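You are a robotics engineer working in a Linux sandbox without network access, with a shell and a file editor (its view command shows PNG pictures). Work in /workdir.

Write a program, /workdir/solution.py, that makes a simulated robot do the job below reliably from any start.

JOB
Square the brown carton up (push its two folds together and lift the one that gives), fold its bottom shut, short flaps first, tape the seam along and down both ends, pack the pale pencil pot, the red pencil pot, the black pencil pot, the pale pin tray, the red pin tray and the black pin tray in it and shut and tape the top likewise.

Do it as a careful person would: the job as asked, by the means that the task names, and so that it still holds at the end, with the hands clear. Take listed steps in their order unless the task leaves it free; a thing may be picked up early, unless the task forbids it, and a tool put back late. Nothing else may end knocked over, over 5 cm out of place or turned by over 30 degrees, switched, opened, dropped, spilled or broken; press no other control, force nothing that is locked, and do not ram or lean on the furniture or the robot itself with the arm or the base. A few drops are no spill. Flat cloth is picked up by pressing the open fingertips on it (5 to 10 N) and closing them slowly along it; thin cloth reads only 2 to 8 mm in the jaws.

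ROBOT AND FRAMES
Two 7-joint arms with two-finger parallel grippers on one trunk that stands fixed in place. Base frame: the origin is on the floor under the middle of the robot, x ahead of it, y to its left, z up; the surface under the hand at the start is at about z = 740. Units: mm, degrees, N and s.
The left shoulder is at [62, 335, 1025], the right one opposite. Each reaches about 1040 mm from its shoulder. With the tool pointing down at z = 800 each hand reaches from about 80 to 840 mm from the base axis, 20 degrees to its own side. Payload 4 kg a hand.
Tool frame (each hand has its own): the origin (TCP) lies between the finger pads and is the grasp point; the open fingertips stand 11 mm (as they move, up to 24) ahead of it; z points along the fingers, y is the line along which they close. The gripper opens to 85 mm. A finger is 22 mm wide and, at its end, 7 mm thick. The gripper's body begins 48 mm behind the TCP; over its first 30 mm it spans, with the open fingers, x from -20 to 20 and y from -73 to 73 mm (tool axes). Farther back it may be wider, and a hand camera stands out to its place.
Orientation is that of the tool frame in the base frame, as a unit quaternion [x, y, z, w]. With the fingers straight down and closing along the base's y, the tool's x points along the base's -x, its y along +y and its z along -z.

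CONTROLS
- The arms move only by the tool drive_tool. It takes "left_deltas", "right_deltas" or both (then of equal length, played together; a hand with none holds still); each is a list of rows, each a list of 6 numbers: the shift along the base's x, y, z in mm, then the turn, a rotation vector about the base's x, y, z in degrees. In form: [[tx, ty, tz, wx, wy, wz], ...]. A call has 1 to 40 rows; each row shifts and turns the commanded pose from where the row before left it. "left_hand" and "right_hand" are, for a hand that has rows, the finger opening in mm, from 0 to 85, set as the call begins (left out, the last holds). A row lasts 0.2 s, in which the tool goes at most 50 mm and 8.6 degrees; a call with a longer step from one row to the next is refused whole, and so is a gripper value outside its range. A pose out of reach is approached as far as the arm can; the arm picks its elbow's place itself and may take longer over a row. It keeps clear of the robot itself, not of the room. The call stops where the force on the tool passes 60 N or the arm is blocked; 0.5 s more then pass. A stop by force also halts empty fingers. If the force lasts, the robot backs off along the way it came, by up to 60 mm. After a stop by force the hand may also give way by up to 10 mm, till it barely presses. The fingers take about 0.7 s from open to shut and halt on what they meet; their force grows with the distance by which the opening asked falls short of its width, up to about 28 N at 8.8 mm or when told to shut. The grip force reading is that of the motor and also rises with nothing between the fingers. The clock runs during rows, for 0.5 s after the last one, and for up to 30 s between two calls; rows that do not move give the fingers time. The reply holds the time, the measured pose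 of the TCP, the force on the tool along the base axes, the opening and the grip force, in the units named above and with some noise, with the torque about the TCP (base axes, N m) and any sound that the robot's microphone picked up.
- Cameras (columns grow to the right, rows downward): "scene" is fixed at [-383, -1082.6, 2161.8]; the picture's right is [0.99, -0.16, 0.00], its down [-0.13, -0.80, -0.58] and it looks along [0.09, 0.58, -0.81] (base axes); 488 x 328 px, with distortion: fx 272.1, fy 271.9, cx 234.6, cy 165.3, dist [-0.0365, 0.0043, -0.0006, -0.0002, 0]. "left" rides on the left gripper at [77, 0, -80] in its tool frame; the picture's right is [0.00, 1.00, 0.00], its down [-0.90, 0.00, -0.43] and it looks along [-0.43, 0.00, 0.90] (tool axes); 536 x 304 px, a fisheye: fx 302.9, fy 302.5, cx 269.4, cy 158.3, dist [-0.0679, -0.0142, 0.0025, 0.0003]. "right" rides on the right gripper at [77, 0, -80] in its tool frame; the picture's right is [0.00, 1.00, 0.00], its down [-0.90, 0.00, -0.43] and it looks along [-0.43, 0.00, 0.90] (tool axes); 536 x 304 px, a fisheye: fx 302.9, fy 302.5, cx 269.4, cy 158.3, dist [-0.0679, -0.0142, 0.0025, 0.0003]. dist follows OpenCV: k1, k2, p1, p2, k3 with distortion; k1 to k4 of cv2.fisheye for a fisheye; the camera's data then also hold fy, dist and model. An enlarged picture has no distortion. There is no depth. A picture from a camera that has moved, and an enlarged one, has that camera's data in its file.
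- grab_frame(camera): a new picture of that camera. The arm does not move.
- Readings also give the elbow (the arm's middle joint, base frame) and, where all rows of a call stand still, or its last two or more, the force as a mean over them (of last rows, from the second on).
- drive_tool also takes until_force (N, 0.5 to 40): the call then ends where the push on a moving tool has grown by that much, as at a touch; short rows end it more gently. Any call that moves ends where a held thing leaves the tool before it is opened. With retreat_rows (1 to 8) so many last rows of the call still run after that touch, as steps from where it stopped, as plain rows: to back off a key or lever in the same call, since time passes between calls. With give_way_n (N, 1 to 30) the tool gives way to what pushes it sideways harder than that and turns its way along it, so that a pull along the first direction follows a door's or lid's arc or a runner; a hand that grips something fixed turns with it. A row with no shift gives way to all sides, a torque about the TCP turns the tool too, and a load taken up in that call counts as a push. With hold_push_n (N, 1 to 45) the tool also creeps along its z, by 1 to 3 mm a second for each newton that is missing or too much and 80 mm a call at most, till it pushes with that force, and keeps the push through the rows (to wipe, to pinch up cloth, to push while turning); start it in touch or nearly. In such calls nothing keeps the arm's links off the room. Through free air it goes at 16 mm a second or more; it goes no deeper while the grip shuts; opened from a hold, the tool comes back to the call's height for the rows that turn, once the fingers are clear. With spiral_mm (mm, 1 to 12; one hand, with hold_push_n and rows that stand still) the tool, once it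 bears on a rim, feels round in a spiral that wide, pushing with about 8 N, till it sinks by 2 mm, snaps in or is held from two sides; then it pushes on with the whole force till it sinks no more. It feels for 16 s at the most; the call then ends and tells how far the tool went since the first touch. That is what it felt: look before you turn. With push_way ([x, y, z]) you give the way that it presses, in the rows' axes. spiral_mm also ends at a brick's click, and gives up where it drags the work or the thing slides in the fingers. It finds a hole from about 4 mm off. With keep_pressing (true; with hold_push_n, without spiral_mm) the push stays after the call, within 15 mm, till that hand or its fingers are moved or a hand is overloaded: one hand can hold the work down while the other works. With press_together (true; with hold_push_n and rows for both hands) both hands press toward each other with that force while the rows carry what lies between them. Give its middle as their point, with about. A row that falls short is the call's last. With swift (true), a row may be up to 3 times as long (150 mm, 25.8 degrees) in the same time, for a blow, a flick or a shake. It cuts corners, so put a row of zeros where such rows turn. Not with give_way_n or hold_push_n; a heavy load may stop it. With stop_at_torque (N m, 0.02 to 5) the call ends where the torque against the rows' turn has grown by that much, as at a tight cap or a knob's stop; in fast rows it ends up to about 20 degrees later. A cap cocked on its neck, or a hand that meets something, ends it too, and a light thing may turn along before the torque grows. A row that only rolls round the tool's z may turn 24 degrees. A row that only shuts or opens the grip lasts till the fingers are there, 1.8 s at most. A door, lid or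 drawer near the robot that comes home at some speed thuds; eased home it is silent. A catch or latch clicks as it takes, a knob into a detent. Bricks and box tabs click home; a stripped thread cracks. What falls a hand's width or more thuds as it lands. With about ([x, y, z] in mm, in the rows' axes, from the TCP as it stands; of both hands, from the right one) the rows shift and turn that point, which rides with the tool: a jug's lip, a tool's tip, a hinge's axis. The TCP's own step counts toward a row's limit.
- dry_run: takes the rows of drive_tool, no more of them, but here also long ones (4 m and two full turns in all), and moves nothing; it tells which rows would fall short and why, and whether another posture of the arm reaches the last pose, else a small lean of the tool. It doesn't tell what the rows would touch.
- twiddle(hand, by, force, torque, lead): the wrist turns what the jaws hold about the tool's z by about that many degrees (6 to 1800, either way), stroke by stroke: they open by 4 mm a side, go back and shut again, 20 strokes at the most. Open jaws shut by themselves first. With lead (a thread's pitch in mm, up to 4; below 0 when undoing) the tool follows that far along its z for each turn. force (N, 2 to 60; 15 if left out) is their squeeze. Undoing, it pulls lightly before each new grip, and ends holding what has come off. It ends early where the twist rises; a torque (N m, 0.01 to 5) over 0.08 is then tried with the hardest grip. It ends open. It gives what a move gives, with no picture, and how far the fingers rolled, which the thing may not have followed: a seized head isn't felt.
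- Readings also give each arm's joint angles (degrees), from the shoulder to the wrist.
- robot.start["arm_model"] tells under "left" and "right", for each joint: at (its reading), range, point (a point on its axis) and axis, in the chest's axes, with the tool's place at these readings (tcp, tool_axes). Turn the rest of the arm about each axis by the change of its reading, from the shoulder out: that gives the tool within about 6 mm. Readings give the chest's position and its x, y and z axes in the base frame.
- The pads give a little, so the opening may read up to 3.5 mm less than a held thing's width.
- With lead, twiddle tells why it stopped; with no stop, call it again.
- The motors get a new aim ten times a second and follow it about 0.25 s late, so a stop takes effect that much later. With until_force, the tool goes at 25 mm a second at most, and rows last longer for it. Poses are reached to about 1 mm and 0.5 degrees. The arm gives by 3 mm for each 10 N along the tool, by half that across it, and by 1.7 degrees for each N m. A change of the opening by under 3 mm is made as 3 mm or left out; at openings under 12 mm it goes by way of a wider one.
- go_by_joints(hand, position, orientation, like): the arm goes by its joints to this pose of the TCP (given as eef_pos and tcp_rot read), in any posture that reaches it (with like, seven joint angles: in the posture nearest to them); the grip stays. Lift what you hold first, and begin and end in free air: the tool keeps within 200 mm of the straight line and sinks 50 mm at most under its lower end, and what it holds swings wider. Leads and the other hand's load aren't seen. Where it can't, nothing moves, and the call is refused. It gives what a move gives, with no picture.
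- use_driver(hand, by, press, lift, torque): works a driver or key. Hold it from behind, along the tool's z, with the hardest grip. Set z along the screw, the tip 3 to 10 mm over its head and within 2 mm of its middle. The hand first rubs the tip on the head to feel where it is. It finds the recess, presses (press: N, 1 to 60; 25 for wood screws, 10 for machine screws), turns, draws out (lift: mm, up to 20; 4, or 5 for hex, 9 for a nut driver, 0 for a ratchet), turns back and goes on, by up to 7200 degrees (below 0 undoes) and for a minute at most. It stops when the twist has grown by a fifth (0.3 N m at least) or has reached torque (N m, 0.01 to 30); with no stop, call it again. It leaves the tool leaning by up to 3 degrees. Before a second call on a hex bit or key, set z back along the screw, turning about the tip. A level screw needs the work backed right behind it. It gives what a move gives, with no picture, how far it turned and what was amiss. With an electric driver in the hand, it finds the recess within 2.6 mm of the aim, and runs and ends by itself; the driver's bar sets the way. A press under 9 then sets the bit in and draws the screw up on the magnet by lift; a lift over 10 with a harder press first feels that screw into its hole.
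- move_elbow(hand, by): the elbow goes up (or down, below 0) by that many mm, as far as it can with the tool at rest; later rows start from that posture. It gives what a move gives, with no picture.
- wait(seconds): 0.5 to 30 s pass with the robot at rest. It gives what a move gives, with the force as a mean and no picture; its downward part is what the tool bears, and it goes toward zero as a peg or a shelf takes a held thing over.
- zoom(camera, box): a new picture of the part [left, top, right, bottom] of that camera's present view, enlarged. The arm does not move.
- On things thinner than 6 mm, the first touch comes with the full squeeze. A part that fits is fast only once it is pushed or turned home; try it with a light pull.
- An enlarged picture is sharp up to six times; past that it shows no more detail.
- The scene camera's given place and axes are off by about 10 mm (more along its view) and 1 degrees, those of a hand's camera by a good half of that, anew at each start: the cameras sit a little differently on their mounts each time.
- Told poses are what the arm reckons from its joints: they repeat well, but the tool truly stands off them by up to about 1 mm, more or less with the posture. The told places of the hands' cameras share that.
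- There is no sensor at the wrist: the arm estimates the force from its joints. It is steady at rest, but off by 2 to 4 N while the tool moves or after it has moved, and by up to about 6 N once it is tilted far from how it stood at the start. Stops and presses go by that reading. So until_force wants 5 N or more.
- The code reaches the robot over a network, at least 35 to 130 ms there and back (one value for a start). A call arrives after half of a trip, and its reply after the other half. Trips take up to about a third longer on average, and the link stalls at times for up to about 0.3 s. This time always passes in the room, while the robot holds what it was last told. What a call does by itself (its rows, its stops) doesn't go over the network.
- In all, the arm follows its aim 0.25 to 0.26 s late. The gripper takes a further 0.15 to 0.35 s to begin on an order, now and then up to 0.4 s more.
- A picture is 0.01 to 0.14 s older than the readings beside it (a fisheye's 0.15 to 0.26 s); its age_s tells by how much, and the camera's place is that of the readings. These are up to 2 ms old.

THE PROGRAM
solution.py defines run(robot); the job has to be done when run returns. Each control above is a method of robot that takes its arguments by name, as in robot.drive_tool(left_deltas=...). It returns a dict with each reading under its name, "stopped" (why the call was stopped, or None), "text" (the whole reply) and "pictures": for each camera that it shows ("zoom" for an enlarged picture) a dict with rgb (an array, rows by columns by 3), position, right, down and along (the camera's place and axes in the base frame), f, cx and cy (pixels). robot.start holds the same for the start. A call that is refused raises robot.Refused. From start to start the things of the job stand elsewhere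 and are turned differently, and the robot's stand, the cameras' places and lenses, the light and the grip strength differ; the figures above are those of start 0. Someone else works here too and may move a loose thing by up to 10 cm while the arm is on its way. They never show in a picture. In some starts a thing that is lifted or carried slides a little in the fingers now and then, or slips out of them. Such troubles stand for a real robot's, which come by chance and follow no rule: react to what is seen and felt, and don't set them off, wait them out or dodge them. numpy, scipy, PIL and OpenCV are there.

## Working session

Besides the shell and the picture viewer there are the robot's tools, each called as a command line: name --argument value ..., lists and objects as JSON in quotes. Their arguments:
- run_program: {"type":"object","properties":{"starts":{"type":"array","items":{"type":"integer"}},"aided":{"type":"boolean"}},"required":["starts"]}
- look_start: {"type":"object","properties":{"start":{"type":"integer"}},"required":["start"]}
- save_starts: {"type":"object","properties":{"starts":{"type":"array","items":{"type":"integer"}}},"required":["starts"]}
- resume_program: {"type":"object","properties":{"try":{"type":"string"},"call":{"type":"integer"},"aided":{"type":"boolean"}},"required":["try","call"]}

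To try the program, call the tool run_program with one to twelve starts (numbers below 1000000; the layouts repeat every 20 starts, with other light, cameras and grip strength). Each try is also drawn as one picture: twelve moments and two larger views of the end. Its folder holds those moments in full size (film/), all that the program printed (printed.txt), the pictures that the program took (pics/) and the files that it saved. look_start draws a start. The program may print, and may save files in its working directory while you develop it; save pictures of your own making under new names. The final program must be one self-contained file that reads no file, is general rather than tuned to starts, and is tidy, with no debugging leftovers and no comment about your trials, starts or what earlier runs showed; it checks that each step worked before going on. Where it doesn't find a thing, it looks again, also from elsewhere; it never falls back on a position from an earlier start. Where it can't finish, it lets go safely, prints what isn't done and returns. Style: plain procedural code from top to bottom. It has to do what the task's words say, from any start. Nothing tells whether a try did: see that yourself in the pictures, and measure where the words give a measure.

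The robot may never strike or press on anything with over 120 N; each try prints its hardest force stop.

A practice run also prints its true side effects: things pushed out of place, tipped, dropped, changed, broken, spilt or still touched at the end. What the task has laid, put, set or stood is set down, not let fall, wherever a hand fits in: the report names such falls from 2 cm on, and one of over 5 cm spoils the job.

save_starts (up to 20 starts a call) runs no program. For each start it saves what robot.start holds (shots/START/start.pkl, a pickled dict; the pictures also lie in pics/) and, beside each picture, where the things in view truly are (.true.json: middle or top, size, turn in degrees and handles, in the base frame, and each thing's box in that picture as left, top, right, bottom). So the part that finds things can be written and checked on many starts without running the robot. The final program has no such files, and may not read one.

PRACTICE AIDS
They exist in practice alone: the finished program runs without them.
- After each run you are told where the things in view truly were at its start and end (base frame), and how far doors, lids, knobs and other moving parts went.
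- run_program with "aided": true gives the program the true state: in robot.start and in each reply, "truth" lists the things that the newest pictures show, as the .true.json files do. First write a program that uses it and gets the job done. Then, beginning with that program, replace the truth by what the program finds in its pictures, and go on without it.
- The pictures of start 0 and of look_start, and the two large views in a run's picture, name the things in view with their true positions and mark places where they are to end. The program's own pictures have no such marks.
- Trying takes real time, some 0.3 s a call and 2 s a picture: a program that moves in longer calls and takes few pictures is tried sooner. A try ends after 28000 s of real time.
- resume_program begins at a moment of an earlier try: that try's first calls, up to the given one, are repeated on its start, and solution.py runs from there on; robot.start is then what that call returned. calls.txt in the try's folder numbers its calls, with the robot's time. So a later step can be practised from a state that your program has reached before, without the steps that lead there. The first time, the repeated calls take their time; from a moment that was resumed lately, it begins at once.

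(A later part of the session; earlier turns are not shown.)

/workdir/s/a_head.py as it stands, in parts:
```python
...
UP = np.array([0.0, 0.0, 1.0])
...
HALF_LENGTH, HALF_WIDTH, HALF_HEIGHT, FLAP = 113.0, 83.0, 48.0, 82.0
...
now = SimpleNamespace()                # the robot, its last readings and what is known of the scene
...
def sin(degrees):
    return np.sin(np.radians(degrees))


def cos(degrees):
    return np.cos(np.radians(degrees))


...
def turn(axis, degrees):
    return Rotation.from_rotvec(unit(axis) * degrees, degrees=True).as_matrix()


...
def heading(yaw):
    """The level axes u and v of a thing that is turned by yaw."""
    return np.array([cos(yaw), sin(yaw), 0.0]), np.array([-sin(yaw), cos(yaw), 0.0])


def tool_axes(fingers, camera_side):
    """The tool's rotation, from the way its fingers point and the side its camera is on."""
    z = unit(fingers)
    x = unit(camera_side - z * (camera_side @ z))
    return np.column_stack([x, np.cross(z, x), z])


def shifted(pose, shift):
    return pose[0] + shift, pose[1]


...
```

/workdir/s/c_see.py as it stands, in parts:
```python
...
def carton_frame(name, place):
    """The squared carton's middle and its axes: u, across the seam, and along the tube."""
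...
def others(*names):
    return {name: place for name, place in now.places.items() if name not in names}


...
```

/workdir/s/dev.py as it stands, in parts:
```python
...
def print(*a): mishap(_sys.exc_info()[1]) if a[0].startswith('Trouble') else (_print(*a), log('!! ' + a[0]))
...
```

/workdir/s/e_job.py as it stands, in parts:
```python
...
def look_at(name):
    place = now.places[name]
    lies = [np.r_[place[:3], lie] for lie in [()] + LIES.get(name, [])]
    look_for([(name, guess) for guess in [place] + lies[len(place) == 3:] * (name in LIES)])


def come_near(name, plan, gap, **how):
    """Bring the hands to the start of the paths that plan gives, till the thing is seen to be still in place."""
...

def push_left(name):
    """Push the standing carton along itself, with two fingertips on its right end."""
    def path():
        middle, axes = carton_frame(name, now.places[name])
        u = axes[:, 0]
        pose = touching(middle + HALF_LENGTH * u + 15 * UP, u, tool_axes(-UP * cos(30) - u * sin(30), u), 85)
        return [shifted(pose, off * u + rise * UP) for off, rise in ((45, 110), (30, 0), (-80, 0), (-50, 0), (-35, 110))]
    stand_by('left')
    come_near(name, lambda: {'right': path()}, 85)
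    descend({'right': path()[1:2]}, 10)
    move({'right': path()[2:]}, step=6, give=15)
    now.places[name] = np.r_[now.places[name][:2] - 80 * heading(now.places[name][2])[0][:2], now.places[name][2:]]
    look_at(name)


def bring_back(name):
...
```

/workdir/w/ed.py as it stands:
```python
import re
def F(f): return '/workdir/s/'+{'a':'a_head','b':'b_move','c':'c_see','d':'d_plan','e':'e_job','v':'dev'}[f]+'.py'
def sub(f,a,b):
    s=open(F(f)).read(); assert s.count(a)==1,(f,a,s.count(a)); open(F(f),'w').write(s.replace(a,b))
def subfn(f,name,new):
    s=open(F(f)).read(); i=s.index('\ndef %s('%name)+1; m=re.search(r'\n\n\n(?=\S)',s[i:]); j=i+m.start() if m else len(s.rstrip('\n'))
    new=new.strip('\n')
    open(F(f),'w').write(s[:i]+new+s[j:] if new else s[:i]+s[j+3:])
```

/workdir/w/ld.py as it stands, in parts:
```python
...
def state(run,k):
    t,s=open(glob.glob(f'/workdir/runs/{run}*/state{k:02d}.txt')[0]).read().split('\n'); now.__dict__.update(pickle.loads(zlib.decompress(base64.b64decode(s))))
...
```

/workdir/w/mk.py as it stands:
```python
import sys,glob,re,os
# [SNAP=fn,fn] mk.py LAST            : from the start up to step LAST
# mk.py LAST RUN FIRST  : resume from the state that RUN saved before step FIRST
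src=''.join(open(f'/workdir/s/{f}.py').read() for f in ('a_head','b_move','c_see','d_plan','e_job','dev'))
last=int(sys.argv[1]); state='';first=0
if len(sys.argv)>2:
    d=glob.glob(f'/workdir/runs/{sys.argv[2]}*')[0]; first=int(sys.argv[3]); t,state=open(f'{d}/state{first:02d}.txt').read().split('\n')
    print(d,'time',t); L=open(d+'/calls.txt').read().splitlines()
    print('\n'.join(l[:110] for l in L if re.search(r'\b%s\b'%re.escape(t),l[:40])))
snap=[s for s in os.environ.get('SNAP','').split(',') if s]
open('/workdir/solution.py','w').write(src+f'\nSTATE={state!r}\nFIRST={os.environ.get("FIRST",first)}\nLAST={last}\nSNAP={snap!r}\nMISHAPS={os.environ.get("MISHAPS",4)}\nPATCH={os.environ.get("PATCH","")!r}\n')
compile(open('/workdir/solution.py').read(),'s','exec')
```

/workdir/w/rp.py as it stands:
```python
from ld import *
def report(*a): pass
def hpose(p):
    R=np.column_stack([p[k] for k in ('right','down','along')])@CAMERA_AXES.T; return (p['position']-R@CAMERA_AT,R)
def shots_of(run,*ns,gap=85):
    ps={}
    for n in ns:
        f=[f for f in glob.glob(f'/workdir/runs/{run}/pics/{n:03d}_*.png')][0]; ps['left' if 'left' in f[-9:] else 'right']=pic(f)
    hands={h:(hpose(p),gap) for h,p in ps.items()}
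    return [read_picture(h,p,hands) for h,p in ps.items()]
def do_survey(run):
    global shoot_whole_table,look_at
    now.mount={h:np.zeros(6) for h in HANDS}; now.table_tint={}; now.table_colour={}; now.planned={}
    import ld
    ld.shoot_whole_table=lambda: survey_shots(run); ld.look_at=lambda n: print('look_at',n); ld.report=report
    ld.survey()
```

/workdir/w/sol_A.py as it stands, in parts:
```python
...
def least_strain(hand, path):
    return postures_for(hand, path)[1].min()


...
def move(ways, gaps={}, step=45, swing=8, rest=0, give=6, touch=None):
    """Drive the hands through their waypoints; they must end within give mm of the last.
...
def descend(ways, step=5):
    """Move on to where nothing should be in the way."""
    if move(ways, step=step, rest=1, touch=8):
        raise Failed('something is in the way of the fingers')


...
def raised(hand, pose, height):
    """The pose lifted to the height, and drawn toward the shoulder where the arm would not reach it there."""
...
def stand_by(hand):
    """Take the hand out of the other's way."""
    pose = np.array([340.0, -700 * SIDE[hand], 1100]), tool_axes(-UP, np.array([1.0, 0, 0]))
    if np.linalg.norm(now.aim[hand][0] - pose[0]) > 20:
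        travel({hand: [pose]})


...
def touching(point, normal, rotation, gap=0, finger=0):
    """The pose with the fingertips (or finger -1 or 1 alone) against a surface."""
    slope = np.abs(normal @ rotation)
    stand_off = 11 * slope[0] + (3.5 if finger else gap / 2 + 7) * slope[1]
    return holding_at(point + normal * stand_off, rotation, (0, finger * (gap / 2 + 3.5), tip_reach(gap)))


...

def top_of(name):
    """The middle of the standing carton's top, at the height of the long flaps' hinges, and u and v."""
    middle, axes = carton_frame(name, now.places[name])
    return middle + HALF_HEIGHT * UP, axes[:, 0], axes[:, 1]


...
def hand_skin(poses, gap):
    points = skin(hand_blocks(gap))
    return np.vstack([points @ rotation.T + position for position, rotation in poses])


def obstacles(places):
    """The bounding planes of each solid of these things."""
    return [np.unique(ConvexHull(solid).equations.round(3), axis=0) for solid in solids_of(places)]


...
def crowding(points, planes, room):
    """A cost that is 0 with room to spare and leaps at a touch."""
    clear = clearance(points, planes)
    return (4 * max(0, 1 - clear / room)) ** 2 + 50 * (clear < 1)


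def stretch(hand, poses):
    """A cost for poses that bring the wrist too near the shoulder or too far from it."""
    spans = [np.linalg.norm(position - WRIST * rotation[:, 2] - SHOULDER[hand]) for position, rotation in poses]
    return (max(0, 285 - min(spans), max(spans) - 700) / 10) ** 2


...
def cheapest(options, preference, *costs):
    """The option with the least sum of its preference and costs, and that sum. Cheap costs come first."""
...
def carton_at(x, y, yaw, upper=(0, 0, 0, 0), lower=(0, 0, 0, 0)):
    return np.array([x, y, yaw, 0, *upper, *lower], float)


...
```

```bash
cd /workdir/w; python3 - <<'E'
from ed import *
subfn('e','push_left','''def push_left(name):
    """Push the standing carton along itself, with two fingertips on its right end."""
    def path(style):
        return pushing_path(name, now.places[name], *style)
    planes = obstacles(others(name))
    style = cheapest(list(product((25, 12), (0, 20, 35))), lambda style: style[1] / 30 + stretch('right', path(style)),
                     lambda style: crowding(hand_skin(path(style), 85), planes, 12),
                     lambda style: least_strain('right', path(style)))[0]
    stand_by('left')
    come_near(name, lambda: {'right': path(style)}, 85)
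    descend({'right': path(style)[1:2]}, 10)
    move({'right': path(style)[2:]}, step=6, give=15)
    now.places[name] = np.r_[now.places[name][:2] - 80 * heading(now.places[name][2])[0][:2], now.places[name][2:]]
    look_at(name)
''')
sub('d',"""def top_of(name):""",'''def pushing_path(name, place, lean, roll):
    """The right hand's path as it pushes the standing carton 80 mm along itself."""
    middle, axes = carton_frame(name, place)
    u = axes[:, 0]
    rotation = turn(u, roll) @ tool_axes(-UP * cos(lean) - u * sin(lean), u)
    pose = touching(middle + HALF_LENGTH * u + 10 * UP, u, rotation, 85)
    return [shifted(pose, off * u + rise * UP) for off, rise in ((35, 110), (25, 0), (-80, 0), (-50, 0), (-40, 110))]


def top_of(name):''')
E
cat > t5.py <<'E'
from rp import *
state('x138',14)
for p in ((438,-533,-64),(400,-480,-90),(520,-500,-70),(500,-460,-100)):
    place=carton_at(*p,(0,0,-16,-16),(90,)*4); planes=obstacles(others('upright carton'))
    for st in product((25,12),(-20,0,20,35)):
        path=pushing_path('upright carton',place,*st); full=[raised('right',path[0],1090)]+path
        print(p,st,round(stretch('right',path),1),round(crowding(hand_skin(path,85),planes,12),1),round(least_strain('right',path),1),round(least_strain('right',full),1),path[1][1][:,2].round(2))
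E
OMP_NUM_THREADS=1 python3 t5.py
```

```text
(438, -533, -64) (25, -20) 22.1 0 200.0 200.0 [-0.46  0.24 -0.85]
(438, -533, -64) (25, 0) 1.0 0 5.5 200.0 [-0.19  0.38 -0.91]
(438, -533, -64) (25, 20) 0.0 0 0.8 200.0 [ 0.09  0.52 -0.85]
(438, -533, -64) (25, 35) 0.0 3.2 0.8 6.8 [ 0.28  0.61 -0.74]
(438, -533, -64) (12, -20) 0.0 0 2.6 200.0 [-0.39  0.04 -0.92]
(438, -533, -64) (12, 0) 0.0 0 0.6 9.9 [-0.09  0.19 -0.98]
(438, -533, -64) (12, 20) 0.0 0 0.6 1.3 [ 0.21  0.33 -0.92]
(438, -533, -64) (12, 35) 0.0 0.6 0.6 0.6 [ 0.41  0.43 -0.8 ]
(400, -480, -90) (25, -20) 0.0 0 1.6 200.0 [-0.31  0.42 -0.85]
(400, -480, -90) (25, 0) 0.0 0 0.5 4.3 [-0.    0.42 -0.91]
(400, -480, -90) (25, 20) 0.0 0 0.4 0.4 [ 0.31  0.42 -0.85]
(400, -480, -90) (25, 35) 0.0 0 0.5 0.5 [ 0.52  0.42 -0.74]
(400, -480, -90) (12, -20) 0.0 0 0.5 200.0 [-0.33  0.21 -0.92]
(400, -480, -90) (12, 0) 0.0 0 0.4 0.5 [-0.    0.21 -0.98]
(400, -480, -90) (12, 20) 0.0 0 0.4 0.3 [ 0.33  0.21 -0.92]
(400, -480, -90) (12, 35) 0.0 0 2.2 2.2 [ 0.56  0.21 -0.8 ]
(520, -500, -70) (25, -20) 77.2 1.4 200.0 200.0 [-0.44  0.29 -0.85]
(520, -500, -70) (25, 0) 13.2 0 200.0 200.0 [-0.14  0.4  -0.91]
(520, -500, -70) (25, 20) 0.0 0 0.8 7.6 [ 0.15  0.5  -0.85]
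(520, -500, -70) (25, 35) 0.0 0 0.8 2.6 [ 0.34  0.57 -0.74]
(520, -500, -70) (12, -20) 21.6 0 200.0 200.0 [-0.39  0.08 -0.92]
(520, -500, -70) (12, 0) 0.0 0 0.7 9.0 [-0.07  0.2  -0.98]
(520, -500, -70) (12, 20) 0.0 0 0.6 0.9 [ 0.24  0.31 -0.92]
(520, -500, -70) (12, 35) 0.0 0 0.6 0.6 [ 0.46  0.39 -0.8 ]
(500, -460, -100) (25, -20) 0.0 0 2.6 200.0 [-0.23  0.47 -0.85]
(500, -460, -100) (25, 0) 0.0 0 0.5 2.6 [ 0.07  0.42 -0.91]
(500, -460, -100) (25, 20) 0.0 0 0.4 0.4 [ 0.38  0.36 -0.85]
(500, -460, -100) (25, 35) 0.0 0 0.4 0.4 [ 0.59  0.33 -0.74]
(500, -460, -100) (12, -20) 0.0 0 0.7 200.0 [-0.29  0.26 -0.92]
(500, -460, -100) (12, 0) 0.0 0 0.4 0.5 [ 0.04  0.2  -0.98]
(500, -460, -100) (12, 20) 0.0 0 0.3 0.3 [ 0.37  0.15 -0.92]
(500, -460, -100) (12, 35) 0.0 0 1.5 1.5 [ 0.59  0.11 -0.8 ]
```

```bash
cd /workdir/w; python3 - <<'E'
from ed import *
subfn('e','push_left','''def push_left(name):
    stand_by('left')
    come_near(name, lambda: {'right': pushing_path(name, now.places[name])}, 85)
    place = now.places[name]
    path = pushing_path(name, place)
    descend({'right': path[1:2]}, 10)
    move({'right': path[2:]}, step=6, give=15)
    now.places[name] = np.r_[place[:2] - 80 * heading(place[2])[0][:2], place[2:]]
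    look_at(name)
''')
subfn('d','pushing_path','''def pushing_path(name, place):
    """The right hand's path as two fingertips on its right end push the standing carton 80 mm along itself."""
    middle, axes = carton_frame(name, place)
    u = axes[:, 0]
    pose = touching(middle + HALF_LENGTH * u + 10 * UP, u, turn(u, 20) @ tool_axes(-UP * cos(12) - u * sin(12), u), 85)
    return [shifted(pose, off * u + rise * UP) for off, rise in ((35, 130), (25, 0), (-80, 0), (-50, 0), (-40, 130))]
''')
E
cp ../runs/x138/state14.txt ../runs/x138/state11.txt
PATCH='
G=globals()
now.places["pale pin tray"]=np.array([384.,-489,-154])
G["packing_choice"]=lambda name: (("right",1,None),0)
def wrap(G):
    g,t,l=G["glance"],G["take"],G["lower"]
    def off(d): now.places[carton()]=now.places[carton()]+np.r_[d,np.zeros(10)]
    G["glance"]=lambda name,*a: True if name in ITEMS else g(name,*a)
    G["take"]=lambda *a: (t(*a),off([15,30]))
    G["lower"]=lambda *a: (l(*a),off([-10,28]))[0]
wrap(G)
' MISHAPS=4 python3 mk.py 15 x138 11
```

```text
/workdir/runs/x138 time 0
```

resume_program --try "095_start138" --call 514 --aided true

```text
start 138: the program ran to its end; ended at 1528 s after 78 calls; force stops 0; side effects: pk tray1 is still touched; picture: runs/098_start138/film.png
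truly, at the start (base frame, mm): brown carton middle [448.0, -280.0, 742.0], turned -71.0 degrees; pale pencil pot middle [447.0, 100.0, 775.0], turned -102.0 degrees; brown carton inside top [408.0, -294.0, 823.0], turned -71.0 degrees; red pencil pot middle [367.0, -93.0, 775.0], turned 169.0 degrees; black pencil pot middle [351.0, 47.0, 775.0], turned 20.0 degrees; pale pin tray middle [590.0, 93.0, 757.0], turned 57.0 degrees; red pin tray middle [460.0, -11.0, 757.0], turned 166.0 degrees; black pin tray middle [627.0, -114.0, 757.0], turned -147.0 degrees; brown carton back wall middle [501.0, -430.0, 751.0], turned to 178.0 degrees (shut 90.0, open 0.0); brown carton back bottom flap middle [417.0, -460.0, 751.0], turned to 0.0 degrees (shut 90.0, open 0.0); brown carton back top flap middle [584.0, -401.0, 751.0], turned to 0.0 degrees (shut 90.0, open 0.0); brown carton front bottom flap middle [364.0, -309.0, 742.0], turned to 0.0 degrees (shut 90.0, open 0.0); brown carton left wall middle [438.0, -251.0, 748.0], turned to 2.0 degrees (shut 90.0, open 0.0); brown carton left bottom flap middle [358.0, -279.0, 748.0], turned to 0.0 degrees (shut 90.0, open 0.0); brown carton front top flap middle [532.0, -250.0, 742.0], turned to 0.0 degrees (shut 90.0, open 0.0); brown carton left top flap middle [518.0, -223.0, 748.0], turned to 0.0 degrees (shut 90.0, open 0.0)
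truly, at the end (base frame, mm): brown carton middle [511.0, -498.0, 790.0], turned -64.0 degrees; pale pencil pot middle [450.0, -455.0, 782.0], turned -64.0 degrees; brown carton inside top [438.0, -533.0, 748.0], turned -64.0 degrees; red pencil pot middle [476.0, -504.0, 781.0], turned 26.0 degrees; black pencil pot middle [505.0, -571.0, 782.0], turned 26.0 degrees; pale pin tray middle [384.0, -489.0, 764.0], turned -154.0 degrees; red pin tray middle [408.0, -542.0, 760.0], turned -154.0 degrees; black pin tray middle [438.0, -604.0, 764.0], turned -154.0 degrees; brown carton left bottom flap middle [407.0, -469.0, 746.0], turned to 89.7 degrees (shut 90.0, open 0.0); brown carton back bottom flap middle [401.0, -551.0, 742.0], turned to 89.9 degrees (shut 90.0, open 0.0); brown carton left wall middle [389.0, -432.0, 790.0], turned to 89.9 degrees (shut 90.0, open 0.0); brown carton back wall middle [364.0, -569.0, 790.0], turned to 90.1 degrees (shut 90.0, open 0.0); brown carton front bottom flap middle [475.0, -515.0, 742.0], turned to 89.9 degrees (shut 90.0, open 0.0); brown carton left top flap middle [389.0, -433.0, 875.0], turned to 1.4 degrees (shut 90.0, open 0.0); brown carton back top flap middle [353.0, -574.0, 877.0], turned to -16.2 degrees (shut 90.0, open 0.0); brown carton right bottom flap middle [468.0, -597.0, 746.0], turned to 89.7 degrees (shut 90.0, open 0.0)
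truly, parts that move: brown carton back wall turns from 90 (shut) to 0 (open) degrees: 178 at the start, 90.1 to 178 on the way, 90.1 at the end; brown carton back bottom flap turns from 90 (shut) to 0 (open) degrees: 0 at the start, 0 to 89.9 on the way, 89.9 at the end; brown carton back top flap turns from 90 (shut) to 0 (open) degrees: 0 at the start, -16.2 to 0 on the way, -16.2 at the end; brown carton front bottom flap turns from 90 (shut) to 0 (open) degrees: 0 at the start, 0 to 89.9 on the way, 89.9 at the end; brown carton left wall turns from 90 (shut) to 0 (open) degrees: 2 at the start, 2 to 89.9 on the way, 89.9 at the end; brown carton left bottom flap turns from 90 (shut) to 0 (open) degrees: 0 at the start, 0 to 89.7 on the way, 89.7 at the end; brown carton front top flap turns from 90 (shut) to 0 (open) degrees: 0 at the start, -16.8 to 0 on the way, -16.8 at the end; brown carton left top flap turns from 90 (shut) to 0 (open) degrees: 0 at the start, 0 to 1.4 on the way, 1.4 at the end
1369 pack:1975>shift_item:1922 something is in the way of the fingers
1421 pack:1975>shift_item:1922 something is in the way of the fingers
1475 pack:1975>shift_item:1922 something is in the way of the fingers
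1528 pack:1975>shift_item:1922 something is in the way of the fingers
1528 print:2160>mishap:2158
```

```bash
cd /workdir/w; PATCH='
G=globals()
now.places["pale pin tray"]=np.array([384.,-489,-154])
G["packing_choice"]=lambda name: (("right",1,None),0)
def wrap(G):
    g,t,l,ip=G["glance"],G["take"],G["lower"],G["item_path"]
    def off(d): now.places[carton()]=now.places[carton()]+np.r_[d,np.zeros(10)]
    def item_path(*a):
        p=ip(*a); p[1]=shifted(p[1],9*UP); return p
    G["item_path"]=item_path
    G["glance"]=lambda name,*a: True if name in ITEMS else g(name,*a)
    G["take"]=lambda *a: (t(*a),off([15,30]))
    G["lower"]=lambda *a: (l(*a),off([-10,28]))[0]
wrap(G)
' MISHAPS=3 python3 mk.py 15 x138 11
```

```text
/workdir/runs/x138 time 0
```

resume_program --try "095_start138" --call 514 --aided true

```text
start 138: the program ran to its end; ended at 1473 s after 56 calls; force stops 0; side effects: pk tray1 is still touched; picture: runs/099_start138/film.png
truly, at the start (base frame, mm): brown carton middle [448.0, -280.0, 742.0], turned -71.0 degrees; pale pencil pot middle [447.0, 100.0, 775.0], turned -102.0 degrees; brown carton inside top [408.0, -294.0, 823.0], turned -71.0 degrees; red pencil pot middle [367.0, -93.0, 775.0], turned 169.0 degrees; black pencil pot middle [351.0, 47.0, 775.0], turned 20.0 degrees; pale pin tray middle [590.0, 93.0, 757.0], turned 57.0 degrees; red pin tray middle [460.0, -11.0, 757.0], turned 166.0 degrees; black pin tray middle [627.0, -114.0, 757.0], turned -147.0 degrees; brown carton back wall middle [501.0, -430.0, 751.0], turned to 178.0 degrees (shut 90.0, open 0.0); brown carton back bottom flap middle [417.0, -460.0, 751.0], turned to 0.0 degrees (shut 90.0, open 0.0); brown carton back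 top flap middle [584.0, -401.0, 751.0], turned to 0.0 degrees (shut 90.0, open 0.0); brown carton front bottom flap middle [364.0, -309.0, 742.0], turned to 0.0 degrees (shut 90.0, open 0.0); brown carton left wall middle [438.0, -251.0, 748.0], turned to 2.0 degrees (shut 90.0, open 0.0); brown carton left bottom flap middle [358.0, -279.0, 748.0], turned to 0.0 degrees (shut 90.0, open 0.0); brown carton front top flap middle [532.0, -250.0, 742.0], turned to 0.0 degrees (shut 90.0, open 0.0); brown carton left top flap middle [518.0, -223.0, 748.0], turned to 0.0 degrees (shut 90.0, open 0.0)
truly, at the end (base frame, mm): brown carton middle [511.0, -498.0, 790.0], turned -64.0 degrees; pale pencil pot middle [450.0, -455.0, 782.0], turned -64.0 degrees; brown carton inside top [438.0, -533.0, 748.0], turned -64.0 degrees; red pencil pot middle [476.0, -504.0, 781.0], turned 26.0 degrees; black pencil pot middle [505.0, -571.0, 782.0], turned 26.0 degrees; pale pin tray middle [384.0, -489.0, 764.0], turned -154.0 degrees; red pin tray middle [408.0, -542.0, 760.0], turned -154.0 degrees; black pin tray middle [438.0, -604.0, 764.0], turned -154.0 degrees; brown carton left bottom flap middle [407.0, -469.0, 746.0], turned to 89.7 degrees (shut 90.0, open 0.0); brown carton left wall middle [389.0, -432.0, 790.0], turned to 89.9 degrees (shut 90.0, open 0.0); brown carton back bottom flap middle [401.0, -551.0, 742.0], turned to 89.9 degrees (shut 90.0, open 0.0); brown carton back wall middle [364.0, -569.0, 790.0], turned to 90.1 degrees (shut 90.0, open 0.0); brown carton front bottom flap middle [475.0, -515.0, 742.0], turned to 89.9 degrees (shut 90.0, open 0.0); brown carton left top flap middle [389.0, -433.0, 875.0], turned to 1.4 degrees (shut 90.0, open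 0.0); brown carton back top flap middle [353.0, -574.0, 877.0], turned to -16.2 degrees (shut 90.0, open 0.0); brown carton right bottom flap middle [468.0, -597.0, 746.0], turned to 89.7 degrees (shut 90.0, open 0.0)
truly, parts that move: brown carton back wall turns from 90 (shut) to 0 (open) degrees: 178 at the start, 90.1 to 178 on the way, 90.1 at the end; brown carton back bottom flap turns from 90 (shut) to 0 (open) degrees: 0 at the start, 0 to 89.9 on the way, 89.9 at the end; brown carton back top flap turns from 90 (shut) to 0 (open) degrees: 0 at the start, -16.2 to 0 on the way, -16.2 at the end; brown carton front bottom flap turns from 90 (shut) to 0 (open) degrees: 0 at the start, 0 to 89.9 on the way, 89.9 at the end; brown carton left wall turns from 90 (shut) to 0 (open) degrees: 2 at the start, 2 to 89.9 on the way, 89.9 at the end; brown carton left bottom flap turns from 90 (shut) to 0 (open) degrees: 0 at the start, 0 to 89.7 on the way, 89.7 at the end; brown carton front top flap turns from 90 (shut) to 0 (open) degrees: 0 at the start, -16.8 to 0 on the way, -16.8 at the end; brown carton left top flap turns from 90 (shut) to 0 (open) degrees: 0 at the start, 0 to 1.4 on the way, 1.4 at the end
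1369 pack:1975>shift_item:1922 something is in the way of the fingers
1422 pack:1975>shift_item:1922 something is in the way of the fingers
1473 pack:1975>shift_item:1922 something is in the way of the fingers
1473 print:2160>mishap:2158
```

```bash
cd /workdir; d=$(ls -d runs/099*); cut -c1-170 $d/log.txt | head -90
```

```text
11 pack the pale pin tray t 1335.3
!! 1369 pack:1975>shift_item:1922 something is in the way of the fingers
  1395 upright carton [ 439 -533  -64    0    2    1  -15  -16   90   90   90   90] 0.94 err [1.  0.1 0. ] rb=90 rt=-0 lt=1 bt=-16 ft=-17 lw=90
  1395 upright carton [ 439 -533  -64    0    2    1  -15  -16   90   90   90   90] 0.94 err [1.  0.1 0. ] rb=90 rt=-0 lt=1 bt=-16 ft=-17 lw=90
!! 1422 pack:1975>shift_item:1922 something is in the way of the fingers
  1448 upright carton [ 438 -532  -64    0    2    1  -15  -16   90   90   90   90] 0.94 err [0.6 0.6 0. ] rb=90 rt=-0 lt=1 bt=-16 ft=-17 lw=90
  1448 upright carton [ 438 -532  -64    0    2    1  -15  -16   90   90   90   90] 0.94 err [0.6 0.6 0. ] rb=90 rt=-0 lt=1 bt=-16 ft=-17 lw=90
!! 1473 pack:1975>shift_item:1922 something is in the way of the fingers
!! 1473 print:2160>mishap:2158 
```

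```bash
cd /workdir/w; PATCH='
G=globals()
now.places["pale pin tray"]=np.array([384.,-489,-154])
G["packing_choice"]=lambda name: (("right",1,None),0)
def wrap(G):
    g,t,l,ip,cn=G["glance"],G["take"],G["lower"],G["item_path"],G["come_near"]
    def off(d): now.places[carton()]=now.places[carton()]+np.r_[d,np.zeros(10)]
    def item_path(*a):
        p=ip(*a); p[1]=shifted(p[1],9*UP); return p
    G["item_path"]=item_path
    G["come_near"]=lambda name,plan,gap,**k: cn(name,plan,14 if name in ITEMS else gap,**k)
    G["glance"]=lambda name,*a: True if name in ITEMS else g(name,*a)
    G["take"]=lambda *a: (t(*a),off([15,30]))
    G["lower"]=lambda *a: (l(*a),off([-10,28]))[0]
    at=G["attempt"]
    def attempt(what,step):
        try: return at(what,step)
        except Enough:
            now.mishaps=0; now.places.pop("pale pin tray",0); now.lost=None; withdraw(); look_at(carton()); return True
    G["attempt"]=attempt
wrap(G)
' MISHAPS=2 python3 mk.py 15 x138 11
```

```text
/workdir/runs/x138 time 0
```

resume_program --try "095_start138" --call 514 --aided true

```text
start 138: the program ran to its end; ended at 1623 s after 106 calls; force stops 0; side effects: none; picture: runs/100_start138/film.png
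truly, at the start (base frame, mm): brown carton middle [448.0, -280.0, 742.0], turned -71.0 degrees; pale pencil pot middle [447.0, 100.0, 775.0], turned -102.0 degrees; brown carton inside top [408.0, -294.0, 823.0], turned -71.0 degrees; red pencil pot middle [367.0, -93.0, 775.0], turned 169.0 degrees; black pencil pot middle [351.0, 47.0, 775.0], turned 20.0 degrees; pale pin tray middle [590.0, 93.0, 757.0], turned 57.0 degrees; red pin tray middle [460.0, -11.0, 757.0], turned 166.0 degrees; black pin tray middle [627.0, -114.0, 757.0], turned -147.0 degrees; brown carton back wall middle [501.0, -430.0, 751.0], turned to 178.0 degrees (shut 90.0, open 0.0); brown carton back bottom flap middle [417.0, -460.0, 751.0], turned to 0.0 degrees (shut 90.0, open 0.0); brown carton back top flap middle [584.0, -401.0, 751.0], turned to 0.0 degrees (shut 90.0, open 0.0); brown carton front bottom flap middle [364.0, -309.0, 742.0], turned to 0.0 degrees (shut 90.0, open 0.0); brown carton left wall middle [438.0, -251.0, 748.0], turned to 2.0 degrees (shut 90.0, open 0.0); brown carton left bottom flap middle [358.0, -279.0, 748.0], turned to 0.0 degrees (shut 90.0, open 0.0); brown carton front top flap middle [532.0, -250.0, 742.0], turned to 0.0 degrees (shut 90.0, open 0.0); brown carton left top flap middle [518.0, -223.0, 748.0], turned to 0.0 degrees (shut 90.0, open 0.0)
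truly, at the end (base frame, mm): brown carton middle [469.0, -342.0, 790.0], turned -79.0 degrees; pale pencil pot middle [420.0, -285.0, 782.0], turned -78.0 degrees; red pencil pot middle [433.0, -339.0, 780.0], turned 12.0 degrees; black pencil pot middle [444.0, -412.0, 782.0], turned 11.0 degrees; pale pin tray middle [348.0, -300.0, 764.0], turned -169.0 degrees; red pin tray middle [358.0, -358.0, 761.0], turned -169.0 degrees; black pin tray middle [371.0, -426.0, 764.0], turned -169.0 degrees; brown carton back top flap middle [339.0, -367.0, 864.0], turned to 49.9 degrees (shut 90.0, open 0.0); brown carton right top flap middle [402.0, -427.0, 836.0], turned to 87.2 degrees (shut 90.0, open 0.0); brown carton left top flap middle [375.0, -287.0, 836.0], turned to 87.0 degrees (shut 90.0, open 0.0); brown carton front top flap middle [439.0, -347.0, 866.0], turned to 47.5 degrees (shut 90.0, open 0.0); brown carton right wall middle [409.0, -467.0, 790.0], turned to 89.8 degrees (shut 90.0, open 0.0); brown carton left wall middle [367.0, -247.0, 790.0], turned to 89.8 degrees (shut 90.0, open 0.0); brown carton back wall middle [308.0, -373.0, 790.0], turned to 90.2 degrees (shut 90.0, open 0.0); brown carton right bottom flap middle [402.0, -427.0, 745.0], turned to 89.7 degrees (shut 90.0, open 0.0); brown carton left bottom flap middle [375.0, -287.0, 745.0], turned to 89.7 degrees (shut 90.0, open 0.0)
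truly, parts that move: brown carton back wall turns from 90 (shut) to 0 (open) degrees: 178 at the start, 90.1 to 178 on the way, 90.2 at the end; brown carton back bottom flap turns from 90 (shut) to 0 (open) degrees: 0 at the start, 0 to 89.9 on the way, 89.9 at the end; brown carton back top flap turns from 90 (shut) to 0 (open) degrees: 0 at the start, -16.2 to 90.5 on the way, 49.9 at the end; brown carton front bottom flap turns from 90 (shut) to 0 (open) degrees: 0 at the start, 0 to 89.9 on the way, 89.9 at the end; brown carton left wall turns from 90 (shut) to 0 (open) degrees: 2 at the start, 2 to 89.9 on the way, 89.8 at the end; brown carton left bottom flap turns from 90 (shut) to 0 (open) degrees: 0 at the start, 0 to 89.7 on the way, 89.7 at the end; brown carton front top flap turns from 90 (shut) to 0 (open) degrees: 0 at the start, -18.5 to 90.3 on the way, 47.5 at the end; brown carton left top flap turns from 90 (shut) to 0 (open) degrees: 0 at the start, 0 to 95.1 on the way, 87 at the end
1369 pack:1975>shift_item:1922 something is in the way of the fingers
1422 pack:1975>shift_item:1922 something is in the way of the fingers
```

```bash
cd /workdir; d=$(ls -d runs/100*); cut -c1-150 $d/log.txt | grep -v "tray \[" | head -70; grep -n "push_left" $d/trace.txt | sed 's/ J\[[^]]*\] E\[[^]]*\]//g' | cut -c1-170
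```

```text
11 pack the pale pin tray t 1335.3
!! 1369 pack:1975>shift_item:1922 something is in the way of the fingers
  1396 upright carton [ 438 -533  -64    0    2    0  -14  -16   90   90   90   90] 0.90 err [ 0.8 -0.5  0. ] rb=90 rt=-0 lt=1 bt=-16 ft=-17 lw=90
  1396 upright carton [ 438 -533  -64    0    2    0  -14  -16   90   90   90   90] 0.90 err [ 0.8 -0.5  0. ] rb=90 rt=-0 lt=1 bt=-16 ft=-17 lw=90
!! 1422 pack:1975>shift_item:1922 something is in the way of the fingers
  1448 upright carton [ 438 -532  -64    0    2    1  -14  -16   90   90   90   90] 0.94 err [0.4 0.5 0. ] rb=90 rt=-0 lt=1 bt=-16 ft=-17 lw=90
  1448 upright carton [ 438 -532  -64    0    2    1  -14  -16   90   90   90   90] 0.94 err [0.4 0.5 0. ] rb=90 rt=-0 lt=1 bt=-16 ft=-17 lw=90
12 pack the red pin tray t 1447.9
13 pack the black pin tray t 1447.9
14 fold its top shut t 1447.9
  1475 upright carton [ 439 -534  -64    0    3    1  -18  -17   90   90   90   90] 0.87  rb=90 bb=90 rt=-0 bt=-16 ft=-17
  1508 upright carton [ 409 -445  -72    0    3    3  -15  -15   90   90   90   90] 0.96 err [0.7 0.7 0. ] lb=90 rt=1 lt=1 bt=-16 ft=-17 lw=90
  1508 upright carton [ 409 -445  -72    0    3    3  -15  -15   90   90   90   90] 0.96 err [0.7 0.7 0. ] lb=90 rt=1 lt=1 bt=-16 ft=-17 lw=90
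  1528 upright carton [ 409 -447  -71    0    3    3  -17  -16   90   90   90   90] 0.87  rb=90 bb=90 fb=90 rt=1 bt=-16 ft=-17
  1562 upright carton [ 390 -356  -78    0    3    3  -15  -15   90   90   90   90] 0.96 err [0.6 0.6 0. ] lb=90 rt=1 lt=1 bt=-16 ft=-17 lw=90
  1562 upright carton [ 390 -356  -78    0    3    3  -15  -15   90   90   90   90] 0.96 err [0.6 0.6 0. ] lb=90 rt=1 lt=1 bt=-16 ft=-17 lw=90
  1568 upright carton [ 390 -356  -78    0    2    3  -17  -15   90   90   90   90] 0.96 err [0.8 0.2 0. ] rb=90 rt=1 lt=1 bt=-16 ft=-17 lw=90
  1568 upright carton [ 390 -356  -78    0    2    3  -17  -15   90   90   90   90] 0.96 err [0.8 0.2 0. ] rb=90 rt=1 lt=1 bt=-16 ft=-17 lw=90
  1568 upright carton [ 390 -356  -78    0    0    0  -16  -17   90   90   90   90] 0.00 err [0.8 0.2 0. ] rb=90 rt=1 lt=1 bt=-16 ft=-17 lw=90
  1574 upright carton [ 391 -356  -78    0    4    2  -18  -17   90   90   90   90] 0.93 err [1.  0.2 0. ] lb=90 rb=90 rt=1 lt=1 ft=-17 bt=-16 lw=90
  1603 fold  0.00 F [ 1.   1.1 12.4] [-0.4 -1.9  5.9]
  1616 fold  0.00 F [ 1.1  0.6 12. ] [-6.3 -0.7 20.4]
  1623 upright carton [ 389 -357  -79    0   88   88   49   46   90   90   90   90] 0.98 err [1.3 0.2 0. ] rb=90 lb=90 bt=50 rt=87 lt=87 ft=48 lw=90
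  1623 upright carton [ 389 -357  -79    0   88   88   49   46   90   90   90   90] 0.98 err [1.3 0.2 0. ] rb=90 lb=90 bt=50 rt=87 lt=87 ft=48 lw=90
  1623 upright carton [ 389 -357  -79    0   88   88   48   45   90   90   90   90] 0.00 err [1.3 0.2 0. ] rb=90 lb=90 bt=50 rt=87 lt=87 ft=48 lw=90
51:1482.6 push_left:5 R[ 502 -670 810] F[0 1 0] g85 |rb=90 bb=90 fb=90 rt=-0 bt=-16 [ 512 -497 790] y-64 t90
52:1491.2 push_left:6 R[ 471 -612 911] F[0 0 2] g85 |rb=90 fb=90 bb=90 rt=1 ft=-17 bt=-16 [ 486 -420 790] y-72 t90
53:1492.8 push_left:6 R[ 473 -612 940] F[0 0 1] g85 |rb=90 fb=90 bb=90 rt=1 ft=-17 bt=-16 [ 486 -420 790] y-72 t90
64:1535.7 push_left:5 R[ 455 -591 810] F[ 0 -1 1] g85 |rb=90 bb=90 fb=90 rt=1 bt=-16 ft=-17 [ 486 -420 790] y-72 t90
65:1544.3 push_left:6 R[ 432 -527 905] F[0 0 1] g85 |rb=90 fb=90 bb=90 rt=1 ft=-17 bt=-16 lt=1 [ 470 -340 790] y-78 t90
66:1546.2 push_left:6 R[ 433 -529 940] F[ 0 -2 0] g85 |rb=90 fb=90 bb=90 rt=1 ft=-17 bt=-16 lt=1 [ 470 -340 790] y-78 t90
```

```bash
cd /workdir; d=$(ls -d runs/100*); head -12 $d/trace.txt | sed 's/ J\[[^]]*\] E\[[^]]*\]//g' | cut -c1-200; sed -n '/^def item_grip/,/^def item_path/p' s/d_plan.py | tail -8; grep -n "def tip_reach" -A4 s/a_head.py
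```

```text
1336.2 stand_by:4 L[ 314 -382 1109] F[-1 0 2] g85 |rb=90 rt=-0 lt=1 bt=-16 ft=-17 lw=90 [ 512 -497 790] y-64 t90
1354.7 go_by_joints:3 L[ 340 700 1100] F[-1 -2 2] g85 |rb=90 rt=-0 bt=-16 ft=-17 lt=1 [ 512 -497 790] y-64 t90
1356.0 stand_by:4 L[ 340 700 1100] F[ 0 -1 3] g85 |rb=90 rt=-0 bt=-16 ft=-17 lt=1 [ 512 -497 790] y-64 t90
1357.0 come_near:4 R[ 449 -704 1105] F[1 0 1] g85 |rb=90 rt=-0 bt=-16 ft=-17 lt=1 [ 512 -497 790] y-64 t90
1363.0 go_by_joints:3 R[ 404 -504 1020] F[ 0 -2 1] g85 |lb=90 lt=1 bt=-16 ft=-17 rt=-0 lw=90 [ 512 -497 790] y-64 t90
1364.9 come_near:4 R[ 404 -505 878] F[ 0 -1 2] g14 |lb=90 bb=90 lt=1 bt=-16 ft=-17 rt=-0 lw=90 [ 512 -497 790] y-64 t90
1366.1 shift_item:13 R[ 405 -505 839] F[ 0 -1 0] g14 |lb=90 bb=90 fb=90 lt=1 bt=-16 ft=-17 lw=90 [ 512 -497 790] y-64 t90
1368.7 shift_item:16 L[ 340 700 1100] F[0 0 3] g85 R[ 405 -505 802] F[ 0 -1 2] g14 |lb=90 bb=90 fb=90 rb=90 lt=1 bt=-16 lw=90 [ 511 -497 790] y-64 t90 STOP stopped in row 10 (right hand): the force on
1370.4 withdraw:9 R[ 406 -504 842] F[ 0 1 -1] g14 |lb=90 bb=90 fb=90 lt=1 bt=-16 ft=-17 lw=90 [ 512 -497 790] y-64 t90
1372.1 withdraw:9 L[ 339 700 1141] F[-1 0 0] g85 |lb=90 bb=90 fb=90 lt=1 bt=-16 ft=-17 lw=90 [ 512 -497 790] y-64 t90
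1373.3 withdraw:13 L[ 339 700 1140] F[-1 0 0] g85 |lb=90 bb=90 fb=90 lt=1 bt=-16 ft=-17 lw=90 [ 512 -497 790] y-64 t90
1376.3 withdraw:13 R[ 404 -505 1090] F[0 0 1] g14 |lb=90 lt=1 bt=-16 ft=-17 rt=-0 lw=90 [ 512 -497 790] y-64 t90
    near, column = divmod((list(ITEMS).index(name) + now.blocked.count(name)) % 6, 3)
    row, toward_middle = np.multiply((44, -4.5) if ITEMS[name] is POT else (31, -12), -1 if near else 1)
    position = np.array([(23, 23, -23)[column], toward_middle, ITEMS[name][2] - 20 + tip_reach(0)])
    floor = (8, 4, 8)[column]
    return (position, tool_axes(-UP, np.array([0, toward_middle, 0]))), np.array([(-64, -4, 64)[column], row, floor])


def item_path(name, quarter, goal=None):
122:def tip_reach(gap):
123-    """How far the fingertips stand ahead of the TCP."""
124-    return np.interp(gap, [0, 40, 50, 70, 85], [24, 22.7, 22.3, 17, 11])
125-
126-
```

```bash
cd /workdir/w; PATCH='
G=globals()
now.places["pale pin tray"]=np.array([384.,-489,-154])
G["packing_choice"]=lambda name: (("right",1,None),0)
def wrap(G):
    g,t,ip=G["glance"],G["take"],G["item_path"]
    def off(d): now.places[carton()]=now.places[carton()]+np.r_[d,np.zeros(10)]
    def item_path(*a):
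        p=ip(*a); p[1]=shifted(p[1],45*UP); return p
    G["item_path"]=item_path
    G["glance"]=lambda name,*a: True if name in ITEMS else g(name,*a)
    def take(name,hand,w):
        position, rotation = pose_of(hand)
        now.held, now.holder, now.grip, now.taken_at = name, hand, None, (position, rotation)
        now.load = [(solid+45*UP - position) @ rotation for solid in shape(name, now.places[name])]
        off([15,30])
    G["take"]=take
    G["lower"]=lambda *a: (log(str(a[1][0])+str(pose_of("right")[0])),off([-10,28]),True)[2]
wrap(G)
' MISHAPS=3 python3 mk.py 12 x138 11
```

```text
/workdir/runs/x138 time 0
```

resume_program --try "095_start138" --call 514 --aided true

```text
start 138: the program ran to its end; ended at 1545 s after 96 calls; force stops 0; side effects: none; picture: runs/101_start138/film.png
truly, at the start (base frame, mm): brown carton middle [448.0, -280.0, 742.0], turned -71.0 degrees; pale pencil pot middle [447.0, 100.0, 775.0], turned -102.0 degrees; brown carton inside top [408.0, -294.0, 823.0], turned -71.0 degrees; red pencil pot middle [367.0, -93.0, 775.0], turned 169.0 degrees; black pencil pot middle [351.0, 47.0, 775.0], turned 20.0 degrees; pale pin tray middle [590.0, 93.0, 757.0], turned 57.0 degrees; red pin tray middle [460.0, -11.0, 757.0], turned 166.0 degrees; black pin tray middle [627.0, -114.0, 757.0], turned -147.0 degrees; brown carton back wall middle [501.0, -430.0, 751.0], turned to 178.0 degrees (shut 90.0, open 0.0); brown carton back bottom flap middle [417.0, -460.0, 751.0], turned to 0.0 degrees (shut 90.0, open 0.0); brown carton back top flap middle [584.0, -401.0, 751.0], turned to 0.0 degrees (shut 90.0, open 0.0); brown carton front bottom flap middle [364.0, -309.0, 742.0], turned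 to 0.0 degrees (shut 90.0, open 0.0); brown carton left wall middle [438.0, -251.0, 748.0], turned to 2.0 degrees (shut 90.0, open 0.0); brown carton left bottom flap middle [358.0, -279.0, 748.0], turned to 0.0 degrees (shut 90.0, open 0.0); brown carton front top flap middle [532.0, -250.0, 742.0], turned to 0.0 degrees (shut 90.0, open 0.0); brown carton left top flap middle [518.0, -223.0, 748.0], turned to 0.0 degrees (shut 90.0, open 0.0)
truly, at the end (base frame, mm): brown carton middle [512.0, -497.0, 790.0], turned -64.0 degrees; pale pencil pot middle [450.0, -455.0, 782.0], turned -64.0 degrees; brown carton inside top [438.0, -533.0, 748.0], turned -64.0 degrees; red pencil pot middle [476.0, -504.0, 780.0], turned 26.0 degrees; black pencil pot middle [505.0, -571.0, 782.0], turned 26.0 degrees; pale pin tray middle [384.0, -489.0, 764.0], turned -154.0 degrees; red pin tray middle [408.0, -542.0, 761.0], turned -154.0 degrees; black pin tray middle [438.0, -604.0, 764.0], turned -154.0 degrees; brown carton right top flap middle [486.0, -634.0, 875.0], turned to -0.0 degrees (shut 90.0, open 0.0); peen hammer middle [378.0, 562.0, 788.0], turned -90.0 degrees; wire nail middle [482.0, 667.0, 774.0], turned -90.0 degrees; wire nail middle [482.0, 625.0, 774.0], turned -90.0 degrees; wire nail middle [522.0, 625.0, 774.0], turned -90.0 degrees; brown carton back top flap middle [354.0, -573.0, 877.0], turned to -16.2 degrees (shut 90.0, open 0.0); paper label middle [596.0, 570.0, 816.0], turned -90.0 degrees; brown carton right wall middle [486.0, -634.0, 790.0], turned to 89.9 degrees (shut 90.0, open 0.0)
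truly, parts that move: brown carton back wall turns from 90 (shut) to 0 (open) degrees: 178 at the start, 90.1 to 178 on the way, 90.1 at the end; brown carton back bottom flap turns from 90 (shut) to 0 (open) degrees: 0 at the start, 0 to 89.9 on the way, 89.9 at the end; brown carton back top flap turns from 90 (shut) to 0 (open) degrees: 0 at the start, -16.2 to 0 on the way, -16.2 at the end; brown carton front bottom flap turns from 90 (shut) to 0 (open) degrees: 0 at the start, 0 to 89.9 on the way, 89.9 at the end; brown carton left wall turns from 90 (shut) to 0 (open) degrees: 2 at the start, 2 to 89.9 on the way, 89.9 at the end; brown carton left bottom flap turns from 90 (shut) to 0 (open) degrees: 0 at the start, 0 to 89.7 on the way, 89.7 at the end; brown carton front top flap turns from 90 (shut) to 0 (open) degrees: 0 at the start, -16.8 to 0 on the way, -16.8 at the end; brown carton left top flap turns from 90 (shut) to 0 (open) degrees: 0 at the start, 0 to 1.4 on the way, 1.4 at the end
1430 pack:1975>shift_item:1943 the carton has moved, so the pale pin tray may stand beside it left hand out of reach, approached as far as the arm can: row 1 (row 1: joint 4 at its end (1 is at the shoulder); short by 5.0 mm and 0.0 degrees)
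The pale pin tray is not on the table; it is taken to have fallen into the carton
```

```bash
cd /workdir; d=$(ls -d runs/101*); cut -c1-130 $d/log.txt | head -60
```

```text
11 pack the pale pin tray t 1335.3
  1371 upright carton [ 440 -533  -64    0    1    4  -23  -17   90   90   90   90] 0.93  lb=90 fb=90 lt=1 ft=-17 bt=-16 rt=-0 lw=
  1388 upright carton [ 438 -533  -64    0    1    1  -15  -16   90   90   90   90] 0.95 err [0.8 0.1 0. ] rb=90 rt=-0 lt=1 bt=-16
  1388 upright carton [ 438 -533  -64    0    1    1  -15  -16   90   90   90   90] 0.95 err [0.8 0.1 0. ] rb=90 rt=-0 lt=1 bt=-16
[ 403.2 -504.4  786. ][ 403.3 -505.1  988.6]
  1413 upright carton [ 439 -529  -64    0    4    1  -17  -12   90   90   90   90] 0.97 err [1.5 3.8 0. ] lb=90 lt=1 bt=-16 ft=-1
  1430 upright carton [ 438 -533  -64    0    1    1  -15  -16   90   90   90   90] 0.94 err [0.9 0.4 0. ] rb=90 rt=-0 lt=1 bt=-16
  1430 upright carton [ 438 -533  -64    0    1    1  -15  -16   90   90   90   90] 0.94 err [0.9 0.4 0. ] rb=90 rt=-0 lt=1 bt=-16
!! 1430 pack:1975>shift_item:1943 the carton has moved, so the pale pin tray may stand beside it left hand out of reach, approache
  1464 upright carton [ 438 -532  -64    0    2    1  -15  -16   90   90   90   90] 0.95 err [0.6 0.5 0. ] rb=90 rt=-0 lt=1 bt=-16
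  1464 upright carton [ 438 -532  -64    0    2    1  -15  -16   90   90   90   90] 0.95 err [0.6 0.5 0. ] rb=90 rt=-0 lt=1 bt=-16
  1492 pale pin tray [ 541.1 -406.5 -166.4] 0.50 err [157.1  82.5 -12.4]
  1492 pale pin tray [ 536.5 -410.3 -156.5    0.    90.    -0. ] 0.49 err [152.5  78.7  -2.5]
  1492 pale pin tray [ 525.1 -638.  -152.4   90.     0.     0. ] 0.37 err [ 141.1 -149.     1.6]
  1492 pale pin tray [ 541.1 -406.5 -166.4] 0.50 err [157.1  82.5 -12.4]
  1500 pale pin tray [ 504.4 -720.2  179.5] 0.56 err [ 120.4 -231.2  -26.5]
  1500 pale pin tray [ 570.9 -623.2  116.8    0.    90.     0. ] 0.11 err [ 186.9 -134.2  -89.2]
  1500 pale pin tray [ 503.1 -722.6 -179.5   90.    -0.    -0. ] 0.65 err [ 119.1 -233.6  -25.5]
  1500 pale pin tray [ 503.1 -722.6 -179.5   90.    -0.    -0. ] 0.65 err [ 119.1 -233.6  -25.5]
  1523 pale pin tray [ 375.8 -481.3  -62. ] 0.38 err [ -8.2   7.7 -88. ]
  1523 pale pin tray [735.6 -84.8 116.9  -0.   90.   -0. ] 0.09 err [351.6 404.2 -89.1]
  1523 pale pin tray [ 379.4 -479.2  -61.5   90.    -0.     0. ] 0.31 err [ -4.6   9.8 -87.5]
  1523 pale pin tray [ 375.8 -481.3  -62. ] 0.38 err [ -8.2   7.7 -88. ]
  1545 pale pin tray [ 504.9 -718.2  177.8] 0.46 err [ 120.9 -229.2  -28.2]
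  1545 pale pin tray [ 483.9 -716.8  179.6    0.    90.     0. ] 0.24 err [  99.9 -227.8  -26.4]
  1545 pale pin tray [ 505.2 -726.6  178.1   90.     0.    -0. ] 0.55 err [ 121.2 -237.6  -27.9]
  1545 pale pin tray [ 505.2 -726.6  178.1   90.     0.    -0. ] 0.55 err [ 121.2 -237.6  -27.9]
!! The pale pin tray is not on the table; it is taken to have fallen into the carton
```

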